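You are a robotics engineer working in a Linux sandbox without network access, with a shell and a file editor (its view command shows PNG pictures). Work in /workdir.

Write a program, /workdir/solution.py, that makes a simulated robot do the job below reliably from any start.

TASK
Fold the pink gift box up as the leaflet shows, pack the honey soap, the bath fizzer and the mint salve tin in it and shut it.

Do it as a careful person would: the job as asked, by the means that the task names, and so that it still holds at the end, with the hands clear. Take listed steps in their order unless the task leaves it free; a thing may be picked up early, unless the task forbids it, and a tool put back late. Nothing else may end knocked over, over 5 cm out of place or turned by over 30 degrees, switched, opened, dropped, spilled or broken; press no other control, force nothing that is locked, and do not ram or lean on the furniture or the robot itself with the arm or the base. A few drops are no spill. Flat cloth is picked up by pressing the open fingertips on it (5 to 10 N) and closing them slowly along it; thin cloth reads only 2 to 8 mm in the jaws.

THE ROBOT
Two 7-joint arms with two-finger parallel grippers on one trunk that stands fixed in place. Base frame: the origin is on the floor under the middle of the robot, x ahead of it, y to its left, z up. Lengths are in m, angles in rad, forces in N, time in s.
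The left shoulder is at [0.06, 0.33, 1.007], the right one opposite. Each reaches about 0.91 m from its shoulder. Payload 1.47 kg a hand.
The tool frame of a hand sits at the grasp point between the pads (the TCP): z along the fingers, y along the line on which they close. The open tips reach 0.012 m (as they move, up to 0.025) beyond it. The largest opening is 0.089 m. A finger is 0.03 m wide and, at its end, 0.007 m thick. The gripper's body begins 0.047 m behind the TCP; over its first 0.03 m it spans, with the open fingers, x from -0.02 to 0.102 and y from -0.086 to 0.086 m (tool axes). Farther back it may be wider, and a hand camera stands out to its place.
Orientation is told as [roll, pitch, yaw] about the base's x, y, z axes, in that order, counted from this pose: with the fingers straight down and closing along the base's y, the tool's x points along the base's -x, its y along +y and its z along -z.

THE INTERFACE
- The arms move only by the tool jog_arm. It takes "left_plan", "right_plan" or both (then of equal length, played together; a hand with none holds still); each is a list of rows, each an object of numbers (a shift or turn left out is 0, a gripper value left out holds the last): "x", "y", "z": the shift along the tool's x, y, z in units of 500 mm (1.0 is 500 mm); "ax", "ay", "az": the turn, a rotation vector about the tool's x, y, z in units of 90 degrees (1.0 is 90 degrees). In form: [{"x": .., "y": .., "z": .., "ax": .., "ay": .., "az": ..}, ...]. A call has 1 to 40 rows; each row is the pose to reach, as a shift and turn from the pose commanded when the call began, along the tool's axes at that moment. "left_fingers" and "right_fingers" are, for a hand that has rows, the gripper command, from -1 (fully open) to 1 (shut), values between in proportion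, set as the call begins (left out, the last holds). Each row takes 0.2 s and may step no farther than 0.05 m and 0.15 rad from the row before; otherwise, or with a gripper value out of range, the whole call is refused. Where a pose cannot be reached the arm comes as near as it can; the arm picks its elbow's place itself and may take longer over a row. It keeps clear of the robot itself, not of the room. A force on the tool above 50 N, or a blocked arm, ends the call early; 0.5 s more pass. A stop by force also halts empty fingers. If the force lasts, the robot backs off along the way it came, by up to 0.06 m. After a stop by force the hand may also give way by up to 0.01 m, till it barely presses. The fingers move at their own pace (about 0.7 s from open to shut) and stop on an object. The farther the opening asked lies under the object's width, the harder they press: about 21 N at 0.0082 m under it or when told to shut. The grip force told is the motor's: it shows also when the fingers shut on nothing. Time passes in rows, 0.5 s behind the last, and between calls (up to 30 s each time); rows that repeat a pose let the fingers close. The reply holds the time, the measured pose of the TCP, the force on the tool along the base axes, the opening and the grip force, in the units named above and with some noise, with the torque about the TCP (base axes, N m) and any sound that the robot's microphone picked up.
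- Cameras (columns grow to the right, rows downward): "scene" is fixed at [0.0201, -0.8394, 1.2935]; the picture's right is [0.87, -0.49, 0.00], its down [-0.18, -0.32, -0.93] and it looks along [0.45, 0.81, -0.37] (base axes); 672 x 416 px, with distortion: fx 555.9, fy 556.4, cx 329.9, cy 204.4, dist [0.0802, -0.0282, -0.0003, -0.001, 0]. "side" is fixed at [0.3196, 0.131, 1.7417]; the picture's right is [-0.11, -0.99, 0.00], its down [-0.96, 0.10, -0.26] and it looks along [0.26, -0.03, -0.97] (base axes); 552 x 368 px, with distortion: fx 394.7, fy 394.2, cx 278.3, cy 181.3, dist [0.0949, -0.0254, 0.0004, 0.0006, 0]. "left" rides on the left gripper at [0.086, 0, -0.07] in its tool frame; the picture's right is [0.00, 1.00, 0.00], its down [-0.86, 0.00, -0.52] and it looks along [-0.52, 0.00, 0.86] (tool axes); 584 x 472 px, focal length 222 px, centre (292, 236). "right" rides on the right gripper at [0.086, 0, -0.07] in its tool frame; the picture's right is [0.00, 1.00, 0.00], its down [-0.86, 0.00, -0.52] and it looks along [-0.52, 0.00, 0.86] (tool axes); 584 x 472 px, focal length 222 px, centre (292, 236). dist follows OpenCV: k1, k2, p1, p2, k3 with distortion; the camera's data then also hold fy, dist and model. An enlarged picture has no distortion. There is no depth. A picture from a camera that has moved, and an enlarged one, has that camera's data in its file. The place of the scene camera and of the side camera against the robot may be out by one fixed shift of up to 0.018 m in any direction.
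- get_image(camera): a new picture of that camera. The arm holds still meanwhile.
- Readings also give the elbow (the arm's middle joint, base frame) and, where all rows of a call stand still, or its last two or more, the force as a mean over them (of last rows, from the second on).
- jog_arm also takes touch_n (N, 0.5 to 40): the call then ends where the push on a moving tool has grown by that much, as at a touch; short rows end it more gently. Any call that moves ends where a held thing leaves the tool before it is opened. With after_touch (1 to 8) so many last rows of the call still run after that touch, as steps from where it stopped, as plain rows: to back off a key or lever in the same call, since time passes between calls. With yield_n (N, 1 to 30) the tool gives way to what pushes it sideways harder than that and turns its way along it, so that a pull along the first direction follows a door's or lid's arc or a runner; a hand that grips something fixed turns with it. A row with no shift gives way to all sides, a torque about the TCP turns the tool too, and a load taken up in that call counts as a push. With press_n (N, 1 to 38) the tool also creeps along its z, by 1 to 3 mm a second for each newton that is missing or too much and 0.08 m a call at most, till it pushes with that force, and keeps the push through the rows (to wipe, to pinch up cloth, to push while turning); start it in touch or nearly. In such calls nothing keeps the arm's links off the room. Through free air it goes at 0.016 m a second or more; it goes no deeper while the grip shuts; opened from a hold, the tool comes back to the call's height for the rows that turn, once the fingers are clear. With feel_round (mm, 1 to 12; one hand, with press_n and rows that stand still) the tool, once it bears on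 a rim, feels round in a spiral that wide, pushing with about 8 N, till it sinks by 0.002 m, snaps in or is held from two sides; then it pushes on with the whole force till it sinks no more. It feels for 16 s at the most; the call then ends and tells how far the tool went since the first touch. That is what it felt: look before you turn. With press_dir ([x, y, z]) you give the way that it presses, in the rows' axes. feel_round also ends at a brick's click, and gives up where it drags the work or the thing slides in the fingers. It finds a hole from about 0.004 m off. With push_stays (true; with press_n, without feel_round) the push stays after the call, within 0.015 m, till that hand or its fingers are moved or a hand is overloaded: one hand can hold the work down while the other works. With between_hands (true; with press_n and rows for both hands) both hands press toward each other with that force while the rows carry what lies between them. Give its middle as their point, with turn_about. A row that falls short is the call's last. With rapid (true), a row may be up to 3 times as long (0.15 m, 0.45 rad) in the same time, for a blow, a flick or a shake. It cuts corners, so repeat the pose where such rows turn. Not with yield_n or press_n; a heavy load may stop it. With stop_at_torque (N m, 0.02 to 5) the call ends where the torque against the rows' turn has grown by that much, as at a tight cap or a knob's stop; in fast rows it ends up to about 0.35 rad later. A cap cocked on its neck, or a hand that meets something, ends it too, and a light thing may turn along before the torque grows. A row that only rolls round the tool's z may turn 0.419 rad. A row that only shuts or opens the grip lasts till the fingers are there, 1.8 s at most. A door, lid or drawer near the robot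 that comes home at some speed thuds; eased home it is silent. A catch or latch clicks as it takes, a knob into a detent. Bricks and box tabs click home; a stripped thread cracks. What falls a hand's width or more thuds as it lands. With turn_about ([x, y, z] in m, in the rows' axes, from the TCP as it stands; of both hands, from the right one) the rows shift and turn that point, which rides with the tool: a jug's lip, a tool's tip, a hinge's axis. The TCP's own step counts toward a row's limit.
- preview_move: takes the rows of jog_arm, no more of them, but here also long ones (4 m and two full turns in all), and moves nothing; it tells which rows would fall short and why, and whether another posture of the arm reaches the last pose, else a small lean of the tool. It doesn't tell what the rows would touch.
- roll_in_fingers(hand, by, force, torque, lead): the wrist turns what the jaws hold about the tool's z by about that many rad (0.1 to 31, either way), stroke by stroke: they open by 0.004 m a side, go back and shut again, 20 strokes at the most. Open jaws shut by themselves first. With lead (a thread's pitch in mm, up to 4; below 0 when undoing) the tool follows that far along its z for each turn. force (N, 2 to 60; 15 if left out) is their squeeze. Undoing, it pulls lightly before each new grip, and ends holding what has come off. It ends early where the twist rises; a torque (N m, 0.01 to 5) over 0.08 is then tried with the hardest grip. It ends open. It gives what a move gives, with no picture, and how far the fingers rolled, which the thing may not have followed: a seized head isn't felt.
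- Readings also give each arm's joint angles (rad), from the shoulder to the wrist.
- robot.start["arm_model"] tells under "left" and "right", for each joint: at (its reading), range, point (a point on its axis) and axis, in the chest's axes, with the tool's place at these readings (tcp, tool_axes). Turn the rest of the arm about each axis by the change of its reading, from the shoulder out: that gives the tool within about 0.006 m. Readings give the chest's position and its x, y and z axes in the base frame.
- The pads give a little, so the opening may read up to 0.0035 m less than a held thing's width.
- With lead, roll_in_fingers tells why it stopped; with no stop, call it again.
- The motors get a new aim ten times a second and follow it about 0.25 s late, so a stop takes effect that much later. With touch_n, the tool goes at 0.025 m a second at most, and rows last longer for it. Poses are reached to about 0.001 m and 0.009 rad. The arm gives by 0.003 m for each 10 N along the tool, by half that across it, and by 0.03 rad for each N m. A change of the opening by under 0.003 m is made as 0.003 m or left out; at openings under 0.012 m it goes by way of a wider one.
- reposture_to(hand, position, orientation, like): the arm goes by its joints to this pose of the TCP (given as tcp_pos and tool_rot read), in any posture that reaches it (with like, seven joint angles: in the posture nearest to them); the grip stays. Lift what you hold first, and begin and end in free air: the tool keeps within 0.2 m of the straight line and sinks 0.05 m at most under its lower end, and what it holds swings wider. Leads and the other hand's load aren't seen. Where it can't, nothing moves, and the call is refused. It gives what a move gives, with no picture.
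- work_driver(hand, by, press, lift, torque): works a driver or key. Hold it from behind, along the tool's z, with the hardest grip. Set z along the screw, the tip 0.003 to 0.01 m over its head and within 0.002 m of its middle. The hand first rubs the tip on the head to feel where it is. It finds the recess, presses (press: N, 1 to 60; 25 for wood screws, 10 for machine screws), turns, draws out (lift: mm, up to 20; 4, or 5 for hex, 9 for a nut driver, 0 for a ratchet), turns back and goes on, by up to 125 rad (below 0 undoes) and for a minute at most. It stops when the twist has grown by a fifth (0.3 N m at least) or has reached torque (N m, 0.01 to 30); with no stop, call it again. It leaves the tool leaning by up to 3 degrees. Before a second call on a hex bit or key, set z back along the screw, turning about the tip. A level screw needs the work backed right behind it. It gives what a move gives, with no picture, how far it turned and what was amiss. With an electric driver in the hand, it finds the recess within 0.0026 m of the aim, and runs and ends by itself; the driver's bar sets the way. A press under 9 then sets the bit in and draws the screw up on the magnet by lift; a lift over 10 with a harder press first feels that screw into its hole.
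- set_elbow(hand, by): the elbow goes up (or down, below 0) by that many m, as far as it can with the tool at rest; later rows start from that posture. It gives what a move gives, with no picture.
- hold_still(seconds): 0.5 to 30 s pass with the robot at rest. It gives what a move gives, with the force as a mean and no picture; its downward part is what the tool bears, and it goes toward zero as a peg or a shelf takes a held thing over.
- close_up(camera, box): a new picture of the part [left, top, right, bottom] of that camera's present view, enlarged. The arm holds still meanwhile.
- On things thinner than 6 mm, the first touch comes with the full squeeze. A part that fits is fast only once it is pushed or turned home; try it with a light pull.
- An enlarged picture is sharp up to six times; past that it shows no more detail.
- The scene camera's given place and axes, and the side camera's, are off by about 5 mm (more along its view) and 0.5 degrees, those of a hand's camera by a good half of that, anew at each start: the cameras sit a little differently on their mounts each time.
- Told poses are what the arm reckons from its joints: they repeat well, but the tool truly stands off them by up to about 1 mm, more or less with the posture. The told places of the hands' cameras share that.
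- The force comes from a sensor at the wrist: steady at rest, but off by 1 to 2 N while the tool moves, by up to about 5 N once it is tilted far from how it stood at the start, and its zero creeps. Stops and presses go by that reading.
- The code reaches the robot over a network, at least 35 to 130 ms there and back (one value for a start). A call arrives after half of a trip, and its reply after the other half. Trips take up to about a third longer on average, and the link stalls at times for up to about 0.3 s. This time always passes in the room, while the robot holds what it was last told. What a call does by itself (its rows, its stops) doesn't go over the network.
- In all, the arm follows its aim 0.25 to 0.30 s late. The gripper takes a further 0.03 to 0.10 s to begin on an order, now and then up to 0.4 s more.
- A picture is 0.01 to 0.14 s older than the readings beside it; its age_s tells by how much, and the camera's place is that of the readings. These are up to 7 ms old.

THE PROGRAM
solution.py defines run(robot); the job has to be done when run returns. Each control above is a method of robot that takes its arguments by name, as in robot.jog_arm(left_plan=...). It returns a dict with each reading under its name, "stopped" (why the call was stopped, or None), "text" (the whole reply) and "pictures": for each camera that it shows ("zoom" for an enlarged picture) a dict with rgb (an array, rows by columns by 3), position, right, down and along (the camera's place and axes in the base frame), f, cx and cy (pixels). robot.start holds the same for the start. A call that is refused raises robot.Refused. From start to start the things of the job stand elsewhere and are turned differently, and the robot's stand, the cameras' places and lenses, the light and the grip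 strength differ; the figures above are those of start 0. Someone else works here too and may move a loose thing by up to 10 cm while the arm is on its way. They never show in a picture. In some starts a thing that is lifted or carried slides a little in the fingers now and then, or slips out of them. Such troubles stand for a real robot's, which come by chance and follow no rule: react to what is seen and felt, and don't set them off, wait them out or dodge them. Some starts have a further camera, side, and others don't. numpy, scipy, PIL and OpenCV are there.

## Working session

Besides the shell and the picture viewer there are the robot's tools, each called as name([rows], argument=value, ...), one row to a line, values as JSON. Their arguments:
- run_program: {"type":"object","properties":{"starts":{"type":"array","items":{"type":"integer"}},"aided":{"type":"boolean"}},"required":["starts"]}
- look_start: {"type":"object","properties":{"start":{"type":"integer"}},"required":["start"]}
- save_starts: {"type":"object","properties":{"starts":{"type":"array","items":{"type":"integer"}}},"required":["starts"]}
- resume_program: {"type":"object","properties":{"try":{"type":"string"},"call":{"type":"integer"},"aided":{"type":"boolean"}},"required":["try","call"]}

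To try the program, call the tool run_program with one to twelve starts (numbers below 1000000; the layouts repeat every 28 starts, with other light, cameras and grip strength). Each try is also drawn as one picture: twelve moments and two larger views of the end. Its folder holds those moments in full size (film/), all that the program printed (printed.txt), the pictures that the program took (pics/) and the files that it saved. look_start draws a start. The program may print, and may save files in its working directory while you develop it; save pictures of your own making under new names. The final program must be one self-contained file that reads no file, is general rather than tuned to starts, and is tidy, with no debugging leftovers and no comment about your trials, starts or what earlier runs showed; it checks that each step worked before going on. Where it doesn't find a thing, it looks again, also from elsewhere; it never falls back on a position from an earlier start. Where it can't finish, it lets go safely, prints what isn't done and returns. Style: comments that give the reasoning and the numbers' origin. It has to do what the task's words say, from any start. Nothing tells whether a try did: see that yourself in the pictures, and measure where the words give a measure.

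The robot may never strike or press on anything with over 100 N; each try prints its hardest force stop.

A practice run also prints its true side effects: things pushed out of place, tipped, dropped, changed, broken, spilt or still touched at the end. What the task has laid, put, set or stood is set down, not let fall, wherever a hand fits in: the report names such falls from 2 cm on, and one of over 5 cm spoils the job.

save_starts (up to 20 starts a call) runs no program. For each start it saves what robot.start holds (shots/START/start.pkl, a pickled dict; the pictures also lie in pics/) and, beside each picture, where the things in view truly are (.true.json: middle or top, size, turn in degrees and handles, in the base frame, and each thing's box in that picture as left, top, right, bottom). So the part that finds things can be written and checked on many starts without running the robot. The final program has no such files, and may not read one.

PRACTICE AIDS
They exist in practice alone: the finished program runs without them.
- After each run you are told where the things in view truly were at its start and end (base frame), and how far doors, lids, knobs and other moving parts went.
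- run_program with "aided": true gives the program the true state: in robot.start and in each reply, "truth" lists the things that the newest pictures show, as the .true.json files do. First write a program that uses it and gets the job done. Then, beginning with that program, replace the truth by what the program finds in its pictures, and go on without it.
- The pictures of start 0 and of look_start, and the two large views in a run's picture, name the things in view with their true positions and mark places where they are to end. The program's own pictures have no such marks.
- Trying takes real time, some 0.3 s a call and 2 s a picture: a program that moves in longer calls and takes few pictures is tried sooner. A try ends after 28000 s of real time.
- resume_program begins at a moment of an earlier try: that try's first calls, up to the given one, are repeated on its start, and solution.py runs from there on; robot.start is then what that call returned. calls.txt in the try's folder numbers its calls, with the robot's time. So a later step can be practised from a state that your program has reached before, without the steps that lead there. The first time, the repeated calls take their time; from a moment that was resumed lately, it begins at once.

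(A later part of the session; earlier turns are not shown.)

run_program(starts=[0,1,12,13], aided=true)

```text
start 0: the program ran to its end; ended at 967 s after 474 calls; force stops 0; side effects: none; picture: runs/050_start0/film.png
truly, at the start (base frame, m): pink gift box middle [0.675, 0.37, 0.741], turned 177.0 degrees; honey soap middle [0.608, -0.168, 0.75], turned -153.0 degrees; pink gift box inside top [0.675, 0.368, 0.743], turned 177.0 degrees; bath fizzer middle [0.828, 0.033, 0.75], turned 133.0 degrees; mint salve tin middle [0.492, 0.053, 0.749], turned -79.0 degrees; pink gift box right side middle [0.564, 0.375, 0.741], turned to 0.0 degrees (shut 90.0, open 0.0); pink gift box right front ear middle [0.569, 0.483, 0.741], turned to -0.0 degrees (shut 90.0, open 0.0); pink gift box right back ear middle [0.559, 0.27, 0.741], turned to 0.0 degrees (shut 90.0, open 0.0); pink gift box front wall middle [0.68, 0.476, 0.741], turned to -0.0 degrees (shut 90.0, open 0.0); pink gift box wall top middle [0.682, 0.504, 0.741], turned to -0.0 degrees (shut 90.0, open 0.0); pink gift box inner wall middle [0.683, 0.531, 0.741], turned to 0.0 degrees (shut 90.0, open 0.0); pink gift box back wall middle [0.67, 0.264, 0.741], turned to -0.0 degrees (shut 90.0, open 0.0); pink gift box right lid wing middle [0.564, 0.165, 0.741], turned to 0.0 degrees (shut 90.0, open 0.0); pink gift box left side middle [0.786, 0.364, 0.741], turned to 0.0 degrees (shut 90.0, open 0.0); pink gift box left front ear middle [0.791, 0.471, 0.741], turned to -0.0 degrees (shut 90.0, open 0.0); pink gift box lid middle [0.665, 0.163, 0.741], turned to 0.0 degrees (shut 90.0, open 0.0)
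truly, at the end (base frame, m): pink gift box middle [0.517, 0.103, 0.741], turned 0.0 degrees; honey soap middle [0.481, 0.095, 0.753], turned -90.0 degrees; pink gift box inside top [0.517, 0.104, 0.743], turned 0.0 degrees; bath fizzer middle [0.552, 0.076, 0.753], turned -152.0 degrees; mint salve tin middle [0.552, 0.134, 0.753], turned -5.0 degrees; pink gift box left back ear middle [0.458, 0.181, 0.766], turned to 89.6 degrees (shut 90.0, open 0.0); pink gift box back wall middle [0.517, 0.185, 0.766], turned to 87.5 degrees (shut 90.0, open 0.0); pink gift box right back ear middle [0.577, 0.181, 0.766], turned to 89.6 degrees (shut 90.0, open 0.0); pink gift box lid middle [0.517, 0.11, 0.791], turned to 92.4 degrees (shut 90.0, open 0.0); pink gift box left lid wing middle [0.435, 0.107, 0.772], turned to 87.8 degrees (shut 90.0, open 0.0); pink gift box left side middle [0.43, 0.103, 0.766], turned to 89.2 degrees (shut 90.0, open 0.0); pink gift box right lid wing middle [0.6, 0.107, 0.772], turned to 87.7 degrees (shut 90.0, open 0.0); pink gift box right side middle [0.604, 0.103, 0.766], turned to 89.2 degrees (shut 90.0, open 0.0); pink gift box wall top middle [0.517, 0.024, 0.791], turned to 87.7 degrees (shut 90.0, open 0.0); pink gift box left front ear middle [0.46, 0.024, 0.766], turned to 89.6 degrees (shut 90.0, open 0.0); pink gift box front wall middle [0.517, 0.021, 0.766], turned to 89.4 degrees (shut 90.0, open 0.0)
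truly, parts that move: pink gift box right side turns from 90 (shut) to 0 (open) degrees: 0 at the start, 0 to 146.2 on the way, 89.2 at the end; pink gift box right front ear turns from 90 (shut) to 0 (open) degrees: -0 at the start, -23.2 to 145.8 on the way, 89.6 at the end; pink gift box right back ear turns from 90 (shut) to 0 (open) degrees: 0 at the start, -23.6 to 146.3 on the way, 89.6 at the end; pink gift box front wall turns from 90 (shut) to 0 (open) degrees: -0 at the start, -0 to 90.6 on the way, 89.4 at the end; pink gift box wall top turns from 90 (shut) to 0 (open) degrees: -0 at the start, -0 to 98.2 on the way, 87.7 at the end; pink gift box inner wall turns from 90 (shut) to 0 (open) degrees: 0 at the start, 0 to 109.3 on the way, 91.5 at the end; pink gift box back wall turns from 90 (shut) to 0 (open) degrees: -0 at the start, -1.8 to 90.5 on the way, 87.5 at the end; pink gift box right lid wing turns from 90 (shut) to 0 (open) degrees: 0 at the start, 0 to 147.1 on the way, 87.7 at the end
DONE

start 1: the program ran to its end; ended at 947 s after 440 calls; force stops 0; side effects: none; picture: runs/050_start1/film.png
truly, at the start (base frame, m): pink gift box middle [0.523, 0.028, 0.741], turned 48.0 degrees; honey soap middle [0.464, -0.256, 0.75], turned 178.0 degrees; pink gift box inside top [0.521, 0.029, 0.743], turned 48.0 degrees; bath fizzer middle [0.59, -0.232, 0.75], turned 134.0 degrees; mint salve tin middle [0.558, -0.333, 0.749], turned -94.0 degrees; pink gift box back wall middle [0.444, 0.1, 0.741], turned to -0.0 degrees (shut 90.0, open 0.0); pink gift box left back ear middle [0.37, 0.018, 0.741], turned to 0.0 degrees (shut 90.0, open 0.0); pink gift box left lid wing middle [0.299, 0.096, 0.741], turned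 to 0.0 degrees (shut 90.0, open 0.0); pink gift box lid middle [0.37, 0.168, 0.741], turned to -0.0 degrees (shut 90.0, open 0.0); pink gift box left side middle [0.448, -0.054, 0.741], turned to 0.0 degrees (shut 90.0, open 0.0); pink gift box right back ear middle [0.519, 0.181, 0.741], turned to 0.0 degrees (shut 90.0, open 0.0); pink gift box right lid wing middle [0.435, 0.245, 0.741], turned to 0.0 degrees (shut 90.0, open 0.0); pink gift box lid flap middle [0.298, 0.233, 0.741], turned to 0.0 degrees (shut 90.0, open 0.0); pink gift box right side middle [0.598, 0.11, 0.741], turned to -0.0 degrees (shut 90.0, open 0.0); pink gift box left front ear middle [0.527, -0.126, 0.741], turned to -0.0 degrees (shut 90.0, open 0.0); pink gift box front wall middle [0.601, -0.044, 0.741], turned to -0.0 degrees (shut 90.0, open 0.0)
truly, at the end (base frame, m): pink gift box middle [0.516, 0.099, 0.741], turned 0.0 degrees; honey soap middle [0.48, 0.096, 0.753], turned -90.0 degrees; pink gift box inside top [0.516, 0.101, 0.743], turned 0.0 degrees; bath fizzer middle [0.552, 0.073, 0.753], turned -167.0 degrees; mint salve tin middle [0.551, 0.13, 0.753], turned -34.0 degrees; pink gift box left back ear middle [0.457, 0.178, 0.766], turned to 89.4 degrees (shut 90.0, open 0.0); pink gift box back wall middle [0.516, 0.182, 0.766], turned to 87.3 degrees (shut 90.0, open 0.0); pink gift box right back ear middle [0.576, 0.178, 0.766], turned to 89.4 degrees (shut 90.0, open 0.0); pink gift box lid middle [0.516, 0.106, 0.791], turned to 91.9 degrees (shut 90.0, open 0.0); pink gift box left lid wing middle [0.434, 0.103, 0.773], turned to 88.3 degrees (shut 90.0, open 0.0); pink gift box left side middle [0.429, 0.099, 0.766], turned to 89.2 degrees (shut 90.0,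 open 0.0); pink gift box right lid wing middle [0.599, 0.103, 0.773], turned to 87.7 degrees (shut 90.0, open 0.0); pink gift box wall top middle [0.516, 0.021, 0.791], turned to 86.6 degrees (shut 90.0, open 0.0); pink gift box left front ear middle [0.459, 0.021, 0.766], turned to 89.6 degrees (shut 90.0, open 0.0); pink gift box right side middle [0.603, 0.099, 0.766], turned to 89.2 degrees (shut 90.0, open 0.0); pink gift box front wall middle [0.516, 0.017, 0.766], turned to 89.4 degrees (shut 90.0, open 0.0)
truly, parts that move: pink gift box back wall turns from 90 (shut) to 0 (open) degrees: -0 at the start, -1.8 to 90.5 on the way, 87.3 at the end; pink gift box left back ear turns from 90 (shut) to 0 (open) degrees: 0 at the start, -24.3 to 146.3 on the way, 89.4 at the end; pink gift box left lid wing turns from 90 (shut) to 0 (open) degrees: 0 at the start, 0 to 148.2 on the way, 88.3 at the end; pink gift box lid turns from 90 (shut) to 0 (open) degrees: -0 at the start, -2.9 to 92.1 on the way, 91.9 at the end; pink gift box left side turns from 90 (shut) to 0 (open) degrees: 0 at the start, 0 to 146.4 on the way, 89.2 at the end; pink gift box right back ear turns from 90 (shut) to 0 (open) degrees: 0 at the start, -25.1 to 145 on the way, 89.4 at the end; pink gift box right lid wing turns from 90 (shut) to 0 (open) degrees: 0 at the start, -0.1 to 147.4 on the way, 87.7 at the end; pink gift box lid flap turns from 90 (shut) to 0 (open) degrees: 0 at the start, -2.1 to 121.2 on the way, 87.6 at the end
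DONE

start 12: the program ran to its end; ended at 935 s after 459 calls; force stops 0; side effects: none; picture: runs/050_start12/film.png
truly, at the start (base frame, m): pink gift box middle [0.597, 0.195, 0.741], turned -35.0 degrees; honey soap middle [0.513, -0.072, 0.75], turned 137.0 degrees; pink gift box inside top [0.598, 0.196, 0.743], turned -35.0 degrees; bath fizzer middle [0.418, -0.231, 0.75], turned 62.0 degrees; mint salve tin middle [0.662, -0.069, 0.749], turned -36.0 degrees; pink gift box left front ear middle [0.444, 0.171, 0.741], turned to -0.0 degrees (shut 90.0, open 0.0); pink gift box left side middle [0.506, 0.259, 0.741], turned to 0.0 degrees (shut 90.0, open 0.0); pink gift box front wall middle [0.535, 0.108, 0.741], turned to -0.0 degrees (shut 90.0, open 0.0); pink gift box wall top middle [0.519, 0.085, 0.741], turned to -0.0 degrees (shut 90.0, open 0.0); pink gift box inner wall middle [0.504, 0.063, 0.741], turned to 0.0 degrees (shut 90.0, open 0.0); pink gift box left back ear middle [0.567, 0.345, 0.741], turned to 0.0 degrees (shut 90.0, open 0.0); pink gift box back wall middle [0.658, 0.282, 0.741], turned to -0.0 degrees (shut 90.0, open 0.0); pink gift box right front ear middle [0.625, 0.043, 0.741], turned to -0.0 degrees (shut 90.0, open 0.0); pink gift box right side middle [0.688, 0.131, 0.741], turned to 0.0 degrees (shut 90.0, open 0.0); pink gift box left lid wing middle [0.636, 0.425, 0.741], turned to 0.0 degrees (shut 90.0, open 0.0); pink gift box right back ear middle [0.749, 0.217, 0.741], turned to 0.0 degrees (shut 90.0, open 0.0)
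truly, at the end (base frame, m): pink gift box middle [0.518, 0.1, 0.741], turned 0.0 degrees; honey soap middle [0.48, 0.097, 0.753], turned -90.0 degrees; pink gift box inside top [0.518, 0.102, 0.743], turned 0.0 degrees; mint salve tin middle [0.552, 0.132, 0.753], turned 40.0 degrees; pink gift box left back ear middle [0.459, 0.179, 0.766], turned to 89.5 degrees (shut 90.0, open 0.0); pink gift box back wall middle [0.518, 0.183, 0.766], turned to 88.3 degrees (shut 90.0, open 0.0); pink gift box right back ear middle [0.577, 0.179, 0.766], turned to 89.5 degrees (shut 90.0, open 0.0); pink gift box lid middle [0.518, 0.107, 0.791], turned to 91.5 degrees (shut 90.0, open 0.0); pink gift box left lid wing middle [0.435, 0.104, 0.772], turned to 88.3 degrees (shut 90.0, open 0.0); pink gift box left side middle [0.431, 0.101, 0.766], turned to 89.2 degrees (shut 90.0, open 0.0); pink gift box right lid wing middle [0.601, 0.103, 0.772], turned to 87.7 degrees (shut 90.0, open 0.0); pink gift box wall top middle [0.518, 0.022, 0.791], turned to 88.2 degrees (shut 90.0, open 0.0); pink gift box right side middle [0.605, 0.1, 0.766], turned to 89.2 degrees (shut 90.0, open 0.0); pink gift box left front ear middle [0.46, 0.022, 0.766], turned to 89.6 degrees (shut 90.0, open 0.0); pink gift box front wall middle [0.518, 0.018, 0.766], turned to 89.4 degrees (shut 90.0, open 0.0)
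truly, parts that move: pink gift box left front ear turns from 90 (shut) to 0 (open) degrees: -0 at the start, -23.1 to 146.4 on the way, 89.6 at the end; pink gift box left side turns from 90 (shut) to 0 (open) degrees: 0 at the start, 0 to 146.1 on the way, 89.2 at the end; pink gift box front wall turns from 90 (shut) to 0 (open) degrees: -0 at the start, -0 to 90.6 on the way, 89.4 at the end; pink gift box wall top turns from 90 (shut) to 0 (open) degrees: -0 at the start, -0 to 98 on the way, 88.2 at the end; pink gift box inner wall turns from 90 (shut) to 0 (open) degrees: 0 at the start, 0 to 109.5 on the way, 91 at the end; pink gift box left back ear turns from 90 (shut) to 0 (open) degrees: 0 at the start, -23.5 to 146.4 on the way, 89.5 at the end; pink gift box back wall turns from 90 (shut) to 0 (open) degrees: -0 at the start, -1.8 to 90.5 on the way, 88.3 at the end; pink gift box right front ear turns from 90 (shut) to 0 (open) degrees: -0 at the start, -24.5 to 146.1 on the way, 89.6 at the end
DONE

start 13: the program ran to its end; ended at 104 s after 59 calls; force stops 0; side effects: none; picture: runs/050_start13/film.png
truly, at the start (base frame, m): pink gift box middle [0.635, 0.327, 0.741], turned 19.0 degrees; honey soap middle [0.566, 0.001, 0.75], turned 93.0 degrees; pink gift box inside top [0.634, 0.329, 0.743], turned 19.0 degrees; bath fizzer middle [0.765, -0.069, 0.75], turned -72.0 degrees; mint salve tin middle [0.644, -0.172, 0.749], turned -78.0 degrees; pink gift box left side middle [0.53, 0.29, 0.741], turned to 0.0 degrees (shut 90.0, open 0.0); pink gift box left front ear middle [0.566, 0.189, 0.741], turned to -0.0 degrees (shut 90.0, open 0.0); pink gift box left back ear middle [0.495, 0.39, 0.741], turned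 to 0.0 degrees (shut 90.0, open 0.0); pink gift box front wall middle [0.67, 0.227, 0.741], turned to -0.0 degrees (shut 90.0, open 0.0); pink gift box wall top middle [0.68, 0.2, 0.741], turned to -0.0 degrees (shut 90.0, open 0.0); pink gift box back wall middle [0.6, 0.427, 0.741], turned to -0.0 degrees (shut 90.0, open 0.0); pink gift box left lid wing middle [0.47, 0.492, 0.741], turned to 0.0 degrees (shut 90.0, open 0.0); pink gift box inner wall middle [0.689, 0.175, 0.741], turned to 0.0 degrees (shut 90.0, open 0.0); pink gift box lid middle [0.566, 0.523, 0.741], turned to 0.0 degrees (shut 90.0, open 0.0)
truly, at the end (base frame, m): pink gift box middle [0.574, 0.206, 0.742], turned 16.0 degrees; honey soap middle [0.534, -0.204, 0.75], turned 45.0 degrees; pink gift box inside top [0.573, 0.208, 0.743], turned 16.0 degrees; bath fizzer middle [0.765, -0.069, 0.75], turned -72.0 degrees; mint salve tin middle [0.644, -0.172, 0.749], turned -78.0 degrees; pink gift box front wall middle [0.603, 0.104, 0.742], turned to 0.0 degrees (shut 90.0, open 0.0); pink gift box left side middle [0.467, 0.176, 0.742], turned to 0.0 degrees (shut 90.0, open 0.0); pink gift box wall top middle [0.611, 0.077, 0.742], turned to 0.0 degrees (shut 90.0, open 0.0); pink gift box left front ear middle [0.496, 0.073, 0.742], turned to 0.0 degrees (shut 90.0, open 0.0); pink gift box inner wall middle [0.618, 0.051, 0.742], turned to 0.0 degrees (shut 90.0, open 0.0); pink gift box right side middle [0.681, 0.237, 0.742], turned to 0.0 degrees (shut 90.0, open 0.0); pink gift box back wall middle [0.545, 0.308, 0.742], turned to -0.0 degrees (shut 90.0, open 0.0); pink gift box right front ear middle [0.71, 0.133, 0.742], turned to 0.0 degrees (shut 90.0, open 0.0); pink gift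 box left back ear middle [0.438, 0.278, 0.742], turned to 0.0 degrees (shut 90.0, open 0.0); pink gift box left lid wing middle [0.419, 0.381, 0.742], turned to 0.0 degrees (shut 90.0, open 0.0); pink gift box right back ear middle [0.652, 0.338, 0.742], turned to 0.0 degrees (shut 90.0, open 0.0)
truly, parts that move: pink gift box left side turns from 90 (shut) to 0 (open) degrees: 0 at the start, 0 to 0 on the way, 0 at the end; pink gift box left front ear turns from 90 (shut) to 0 (open) degrees: -0 at the start, -0 to -0 on the way, 0 at the end; pink gift box left back ear turns from 90 (shut) to 0 (open) degrees: 0 at the start, 0 to 0 on the way, 0 at the end; pink gift box front wall turns from 90 (shut) to 0 (open) degrees: -0 at the start, -0 to -0 on the way, 0 at the end; pink gift box wall top turns from 90 (shut) to 0 (open) degrees: -0 at the start, -0 to -0 on the way, 0 at the end; pink gift box back wall turns from 90 (shut) to 0 (open) degrees: -0 at the start, -0 to -0 on the way, -0 at the end; pink gift box left lid wing turns from 90 (shut) to 0 (open) degrees: 0 at the start, 0 to 0 on the way, 0 at the end; pink gift box inner wall turns from 90 (shut) to 0 (open) degrees: 0 at the start, 0 to 0 on the way, 0 at the end
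TROUBLE calibrate_both the right hand was stopped (out of reach)
```

```bash
cd /workdir && wc -l dev/src/*.py && cat dev/rs.py dev/e11.py
```

```text
  136 dev/src/a_geom.py
  177 dev/src/b_motion.py
   75 dev/src/c_blank.py
  242 dev/src/d_sight.py
    1 dev/src/dev_start0.py
   79 dev/src/dev_util.py
   42 dev/src/e_room.py
  652 dev/src/f_job.py
 1404 total
# usage: rs.py exp.py [run step [last]]  -> builds solution.py (resuming at that step's saved state) and prints the call number
import sys,glob,base64,zlib,pickle
src=''.join(open(f).read() for f in sorted(glob.glob('/workdir/dev/src/[a-z]_*.py'))+sorted(glob.glob('/workdir/dev/src/dev_*.py')))
e=open(sys.argv[1]).read(); a=sys.argv[2:]
if a and a[0]!='-':
    d=sorted(glob.glob(f'/workdir/runs/{a[0]}*'))[-1]; b=open(f'{d}/job_{a[1]}.pkl','rb').read()
    e=e.replace('#RESUME',f"FIRST,LAST,BLOB={a[1]!r},{(a[2] if len(a)>2 else None)!r},{base64.b64encode(zlib.compress(b))!r}"); print(d.split('/')[-1],'call',pickle.loads(b)[2])
elif a: e=e.replace('#RESUME',f"LAST={a[1]!r}")
open('/workdir/solution.py','w').write(src+e); compile(src+e,'s','exec')
FIRST,LAST,BLOB=None,None,None
#RESUME
def run(robot):
    J=Job(robot); names=[s.__name__ for s in J.steps()]
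    if BLOB:
        import base64,zlib; load_job(J,zlib.decompress(base64.b64decode(BLOB)))
    try:
        for step in J.steps()[names.index(FIRST) if FIRST else 0:names.index(LAST)+1 if LAST else None]:
            print('==',step.__name__,getattr(J.rig,'ncall',0),J.rig.state['time']); save_job(J,step.__name__)
            step()
        print('DONE',angs(J.rig))
    except Trouble as e: print('TROUBLE',step.__name__,e)
    except Exception: print('Traceback',traceback.format_exc()[-900:])
    try: zoom(J.rig,J.box.point((0,30,50)),size=200)
    except Exception: pass
    dump_log()
```

```bash
cd /workdir && cat dev/src/a_geom.py dev/src/b_motion.py
```

```text
import re
import numpy as np
import cv2
from scipy.spatial.transform import Rotation

HANDS = ('left', 'right')
X, Y, Z = np.eye(3)
TOOL_AT_ZERO = np.diag([-1.0, 1.0, -1.0])


def vec(*v):
    return np.array(v, float)


def unit(v):
    return np.asarray(v, float) / np.linalg.norm(v)


def sind(a):
    return np.sin(np.radians(a))


def cosd(a):
    return np.cos(np.radians(a))


def turn(axis, degrees):
    return cv2.Rodrigues(unit(axis) * np.radians(degrees))[0]


def tool(z, x):
    z = unit(z)
    x = unit(np.asarray(x, float) - z * np.dot(x, z))
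    return np.column_stack([x, np.cross(z, x), z])


def tip_reach(width):
    return np.sqrt(55.0 ** 2 - (width / 2 - 9.0) ** 2) - 30.1


def placed(point, rot, on_tool):
    return np.asarray(point, float) - rot @ np.asarray(on_tool, float), rot


class Frame:
    def __init__(self, origin, yaw):
        self.origin, self.yaw = np.array(origin, float), float(yaw)
        self.rot = turn(Z, yaw)

    def tipped(self, pivot, degrees):
        frame = Frame(self.origin, self.yaw)
        frame.rot = self.rot @ turn(X, degrees)
        frame.origin = self.point(pivot) - frame.rot @ pivot
        return frame

    def point(self, p):
        return np.asarray(p, float) @ self.rot.T + self.origin

    def local(self, p):
        return (np.asarray(p, float) - self.origin) @ self.rot

    def pose(self, point, rot, on_tool=(0, 0, 0)):
        return placed(self.point(point), self.rot @ rot, on_tool)


class Chain:
    REST = vec(0.3, 0.1, 0.0, 1.7, 0.0, 1.4, 0.0)
    WEIGHT = vec(0.3, 1.0, 3.0, 0.3, 1.0, 0.3, 0.1)

    def __init__(self, model, chest, axes):
        axes, chest = np.array(axes, float).T, 1000 * np.array(chest)
        self.at = np.array(model['at'])
        self.low, self.high = np.array(model['range']).T
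        self.points = 1000 * np.array(model['point']) @ axes.T + chest
        self.axes = np.array([unit(axes @ a) for a in model['axis']])
        self.tcp = 1000 * axes @ model['tcp'] + chest
        self.rot = Rotation.from_matrix(axes @ np.array(model['tool_axes']).T).as_matrix()

    def forward(self, q):
        rot, shift, points, axes = np.eye(3), np.zeros(3), [], []
        for point, axis, angle in zip(self.points, self.axes, q - self.at):
            points.append(rot @ point + shift)
            axes.append(rot @ axis)
            rot = rot @ cv2.Rodrigues(axis * angle)[0]
            shift = points[-1] - rot @ point
        return rot @ self.tcp + shift, rot @ self.rot, np.array(points), np.array(axes)

    def solve(self, pose, q, relax=40):
        q = np.array(q, float)
        for i in range(relax + 20):
            p, rot, points, axes = self.forward(q)
            miss = np.r_[pose[0] - p, 300 * cv2.Rodrigues(pose[1] @ rot.T)[0].ravel()]
            if i >= relax and np.linalg.norm(miss) < 0.1:
                break
            jac = np.vstack([np.cross(axes, p - points).T, 300 * axes.T])
            inverse = jac.T @ np.linalg.inv(jac @ jac.T + 100 * np.eye(6))
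            step = inverse @ miss
            if i < relax:
                pull = 0.2 * self.WEIGHT * (self.REST - q)
                step += pull - inverse @ (jac @ pull)
            step *= min(1.0, 0.4 / max(np.abs(step).max(), 1e-9))
            q = np.clip(q + step, self.low + 0.03, self.high - 0.03)
        return q, np.linalg.norm(miss)

    def posture(self, pose):
        tries = [self.solve(pose, np.r_[self.REST[:6], roll]) for roll in (-2.0, 0.0, 2.0)]
        return min(tries, key=lambda t: t[1] + self.WEIGHT @ (t[0] - self.REST) ** 2)


def hand_blocks(width):
    tip, half = tip_reach(width), width / 2
    blocks = [(72, 109, -15, 15, -102, -63), (38, 80, -7, 7, -132, -88), (-61, -25, -18, 18, -118, -79),
              (-25, 25, -52, 52, -100, -47), (-38, 38, -52, 52, -250, -100)]
    for x, y0, y1, z0, z1 in ((15.5, half, half + 6.3, tip - 43, tip),
                              (8.3, half, half + 12.7, tip - 43, tip - 9),
                              (14, 0.75 * half, half + 22, -50, tip - 43),
                              (10, half, 51 + 0.4 * width, -55 - 0.35 * width, tip - 56)):
        blocks += [(-x, x, y0, y1, z0, z1), (-x, x, -y1, -y0, z0, z1)]
    return np.array(blocks, float).reshape(-1, 3, 2)


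def block_points(block, spacing):
    lines = [np.linspace(a, b, int((b - a) / spacing) + 2) for a, b in block]
    grid = np.stack(np.meshgrid(*lines), -1).reshape(-1, 3)
    return grid[np.any((grid == block[:, 0]) | (grid == block[:, 1]), axis=1)]


def hand_points(pose, width, spacing=8):
    return np.vstack([block_points(b, spacing) for b in hand_blocks(width)]) @ pose[1].T + pose[0]


def gap_to_hand(points, pose, width):
    local = ((points - pose[0]) @ pose[1])[:, None]
    blocks = hand_blocks(width)
    outside = np.maximum(np.maximum(blocks[:, :, 0] - local, local - blocks[:, :, 1]), 0)
    return np.sqrt((outside ** 2).sum(-1).min())


GIVE = 0.6


class Trouble(Exception):
    pass


def raised(pose, height):
    return pose[0] + height * Z, pose[1]


def backed(pose, by):
    return pose[0] - by * pose[1][:, 2], pose[1]


def upright(heading):
    """Fingers straight down, with the camera on the side that this heading (degrees from x) points to."""
    return tool(-Z, vec(cosd(heading), sind(heading), 0))


class Hand:
    def __init__(self, rig, name):
        self.rig, self.name, self.chain = rig, name, rig.chains[name]
        self.side = 1 if name == 'left' else -1
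        self.aim = self.pose
        self.loaded = False
        self.cast, self.mount = None, np.zeros(6)

    def read(self, key):
        return np.array(self.rig.state[f'{self.name}_{key}'])

    @property
    def pose(self):
        return (1000 * self.read('tcp_pos'),
                Rotation.from_euler('xyz', self.read('tool_rot')).as_matrix() @ TOOL_AT_ZERO)

    @property
    def width(self):
        return 1000 * float(self.read('width'))

    @property
    def force(self):
        return self.read('contact_force')

    def where(self, on_tool):
        p, rot = self.pose
        return p + rot @ np.asarray(on_tool, float)

    def look(self):
        view = View(self, self.rig.call('get_image', camera=self.name)['pictures'][self.name])
        keep(self.rig, self, view)  # DEV
        return view

    def attitude(self, rot):
        """A tool's lean from upright (a rotation vector) and its heading, counted so that the wrist never wraps."""
        axis = np.cross(-Z, rot[:, 2])
        lean = axis * np.arccos(np.clip(-rot[2, 2], -1, 1)) / max(np.linalg.norm(axis), 1e-9)
        x, y, _ = cv2.Rodrigues(-lean)[0] @ rot[:, 0]
        least = -200 if self.side > 0 else -135
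        return np.r_[lean, (np.degrees(np.arctan2(y, x)) - least) % 360 + least]

    def in_reach(self, pose):
        x, y, z = (self.chain.points[0] - pose[0]) @ pose[1] + 247 * Z
        return 240 < np.hypot(np.hypot(x, y) - 76, z) < 680

    def can_take(self, pose):
        if not self.in_reach(pose):
            return False
        posture, miss = self.chain.posture(pose)
        return miss < 1 and abs(posture[6]) < 2.5

    def row(self, pose):
        p, rot = self.aim
        shift = rot.T @ (pose[0] - p) / 500
        twist = cv2.Rodrigues(rot.T @ pose[1])[0].ravel() / (np.pi / 2)
        return dict(zip(('x', 'y', 'z', 'ax', 'ay', 'az'), np.r_[shift, twist].tolist()))

    def follow(self, *poses, step=35.0, swing=7.0, opening=None, rest=0, may_stop=False, **options):
        path, last = [], self.aim
        for p, rot in poses:
            twist = cv2.Rodrigues(last[1].T @ rot)[0].ravel()
            count = int(np.ceil(max(np.linalg.norm(p - last[0]) / step,
                                    np.degrees(np.linalg.norm(twist)) / swing, 1)))
            path += [(last[0] + (p - last[0]) * t, last[1] @ cv2.Rodrigues(twist * t)[0])
                     for t in np.arange(1, count + 1) / count]
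            last = p, rot
        path += [last] * rest
        if opening is not None:
            options[f'{self.name}_fingers'] = float(np.clip(1 - opening / 44.45, -1, 1))
        false_alarms = 0
        while path:
            part = path[:40]
            reply = self.rig.call('jog_arm', **{f'{self.name}_plan': [self.row(p) for p in part]}, **options)
            stop = reply['stopped'] or ('out of reach' if 'out of reach' in reply['text'] else None)
            if not stop:
                self.aim, path = part[-1], path[40:]
                continue
            self.aim = self.pose
            if 'held thing' in stop and not self.loaded and false_alarms < 4:
                print('ALARM', stop[:60])  # DEV
                false_alarms += 1
                done = re.search(r'row (\d+)', stop)
                path = path[int(done.group(1)) - 1 if done else 0:]
            elif may_stop:
                return False
            else:
                print('STOP', reply['text'][:300], self.read('joint angles'))  # DEV
                raise Trouble(f'the {self.name} hand was stopped ({stop})')
        return True

    def shift(self, by, **options):
        return self.follow((self.aim[0] + np.asarray(by, float), self.aim[1]), **options)

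    def grip(self, opening):
        self.follow(opening=opening, rest=3)

    def touch(self, by, newtons=3.0):
        return not self.shift(by, step=2.5, touch_n=newtons, may_stop=True)

    def press(self, newtons, rows=8, shift=(0, 0, 0)):
        self.shift(shift, rest=rows, press_n=newtons, push_stays=True, press_dir=(self.aim[1].T @ -Z).tolist())
        self.aim = self.pose

    def let_up(self, by=15.0):
        self.shift((by + GIVE * max(self.force[2], 0)) * Z)
        self.aim = self.pose

    def sweep(self, pose, **options):
        """Straight to a pose, turning the way round that the wrist allows."""
        start, end = (np.r_[p, self.attitude(rot)] for p, rot in (self.aim, pose))
        count = 2 + int(max(abs(end[6] - start[6]) / 20, np.linalg.norm(end[3:6] - start[3:6]) / 0.35))
        way = np.linspace(start, end, count)[1:]
        return self.follow(*[(w[:3], cv2.Rodrigues(w[3:6])[0] @ upright(w[6])) for w in way], **options)

    def travel(self, pose, then=(), height=0):
        """Through free air, no lower than height, to a pose, in a posture that also suits the poses that follow."""
        if self.aim[0][2] < height - 1:
            self.shift((height - self.aim[0][2]) * Z)
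        above = raised(pose, max(height - pose[0][2], 0))
        poses = [above, *then]
        posture = self.chain.posture(poses[-1])[0]
        for earlier in poses[-2::-1]:
            posture = self.chain.solve(earlier, posture, relax=5)[0]
        angles = Rotation.from_matrix(above[1] @ TOOL_AT_ZERO.T).as_euler('xyz')
        try:
            stop = self.rig.call('reposture_to', hand=self.name, position=(above[0] / 1000).tolist(),
                                 orientation=angles.tolist(), like=posture.tolist())['stopped']
        except self.rig.robot.Refused as refusal:
            print('REFUSED', str(refusal)[:100])  # DEV
            self.sweep(above)
        else:
            self.aim = self.pose if stop else above
            if stop:
                raise Trouble(f'the {self.name} hand was stopped ({stop})')
        if above[0][2] > pose[0][2]:
            self.follow(pose)


class Rig:
    def __init__(self, robot):
        self.robot, self.state, self.clicks = robot, dict(robot.start), 0
        start = robot.start
        start = start if 'arm_model' in start else START0  # DEV
        self.chains = {h: Chain(start['arm_model'][h], start['chest position'], start['chest axes']) for h in HANDS}
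        self.hands = self.left, self.right = [Hand(self, h) for h in HANDS]

    def call(self, control, **arguments):
        reply = getattr(self.robot, control)(**arguments)
        self.state.update(reply)
        self.ncall = getattr(self, 'ncall', 0) + 1  # DEV
        self.clicks += sum(line.count('click') for line in reply['text'].split('\n') if 'heard' in line)
        return reply

    def wait(self, seconds):
        self.call('hold_still', seconds=seconds)
```

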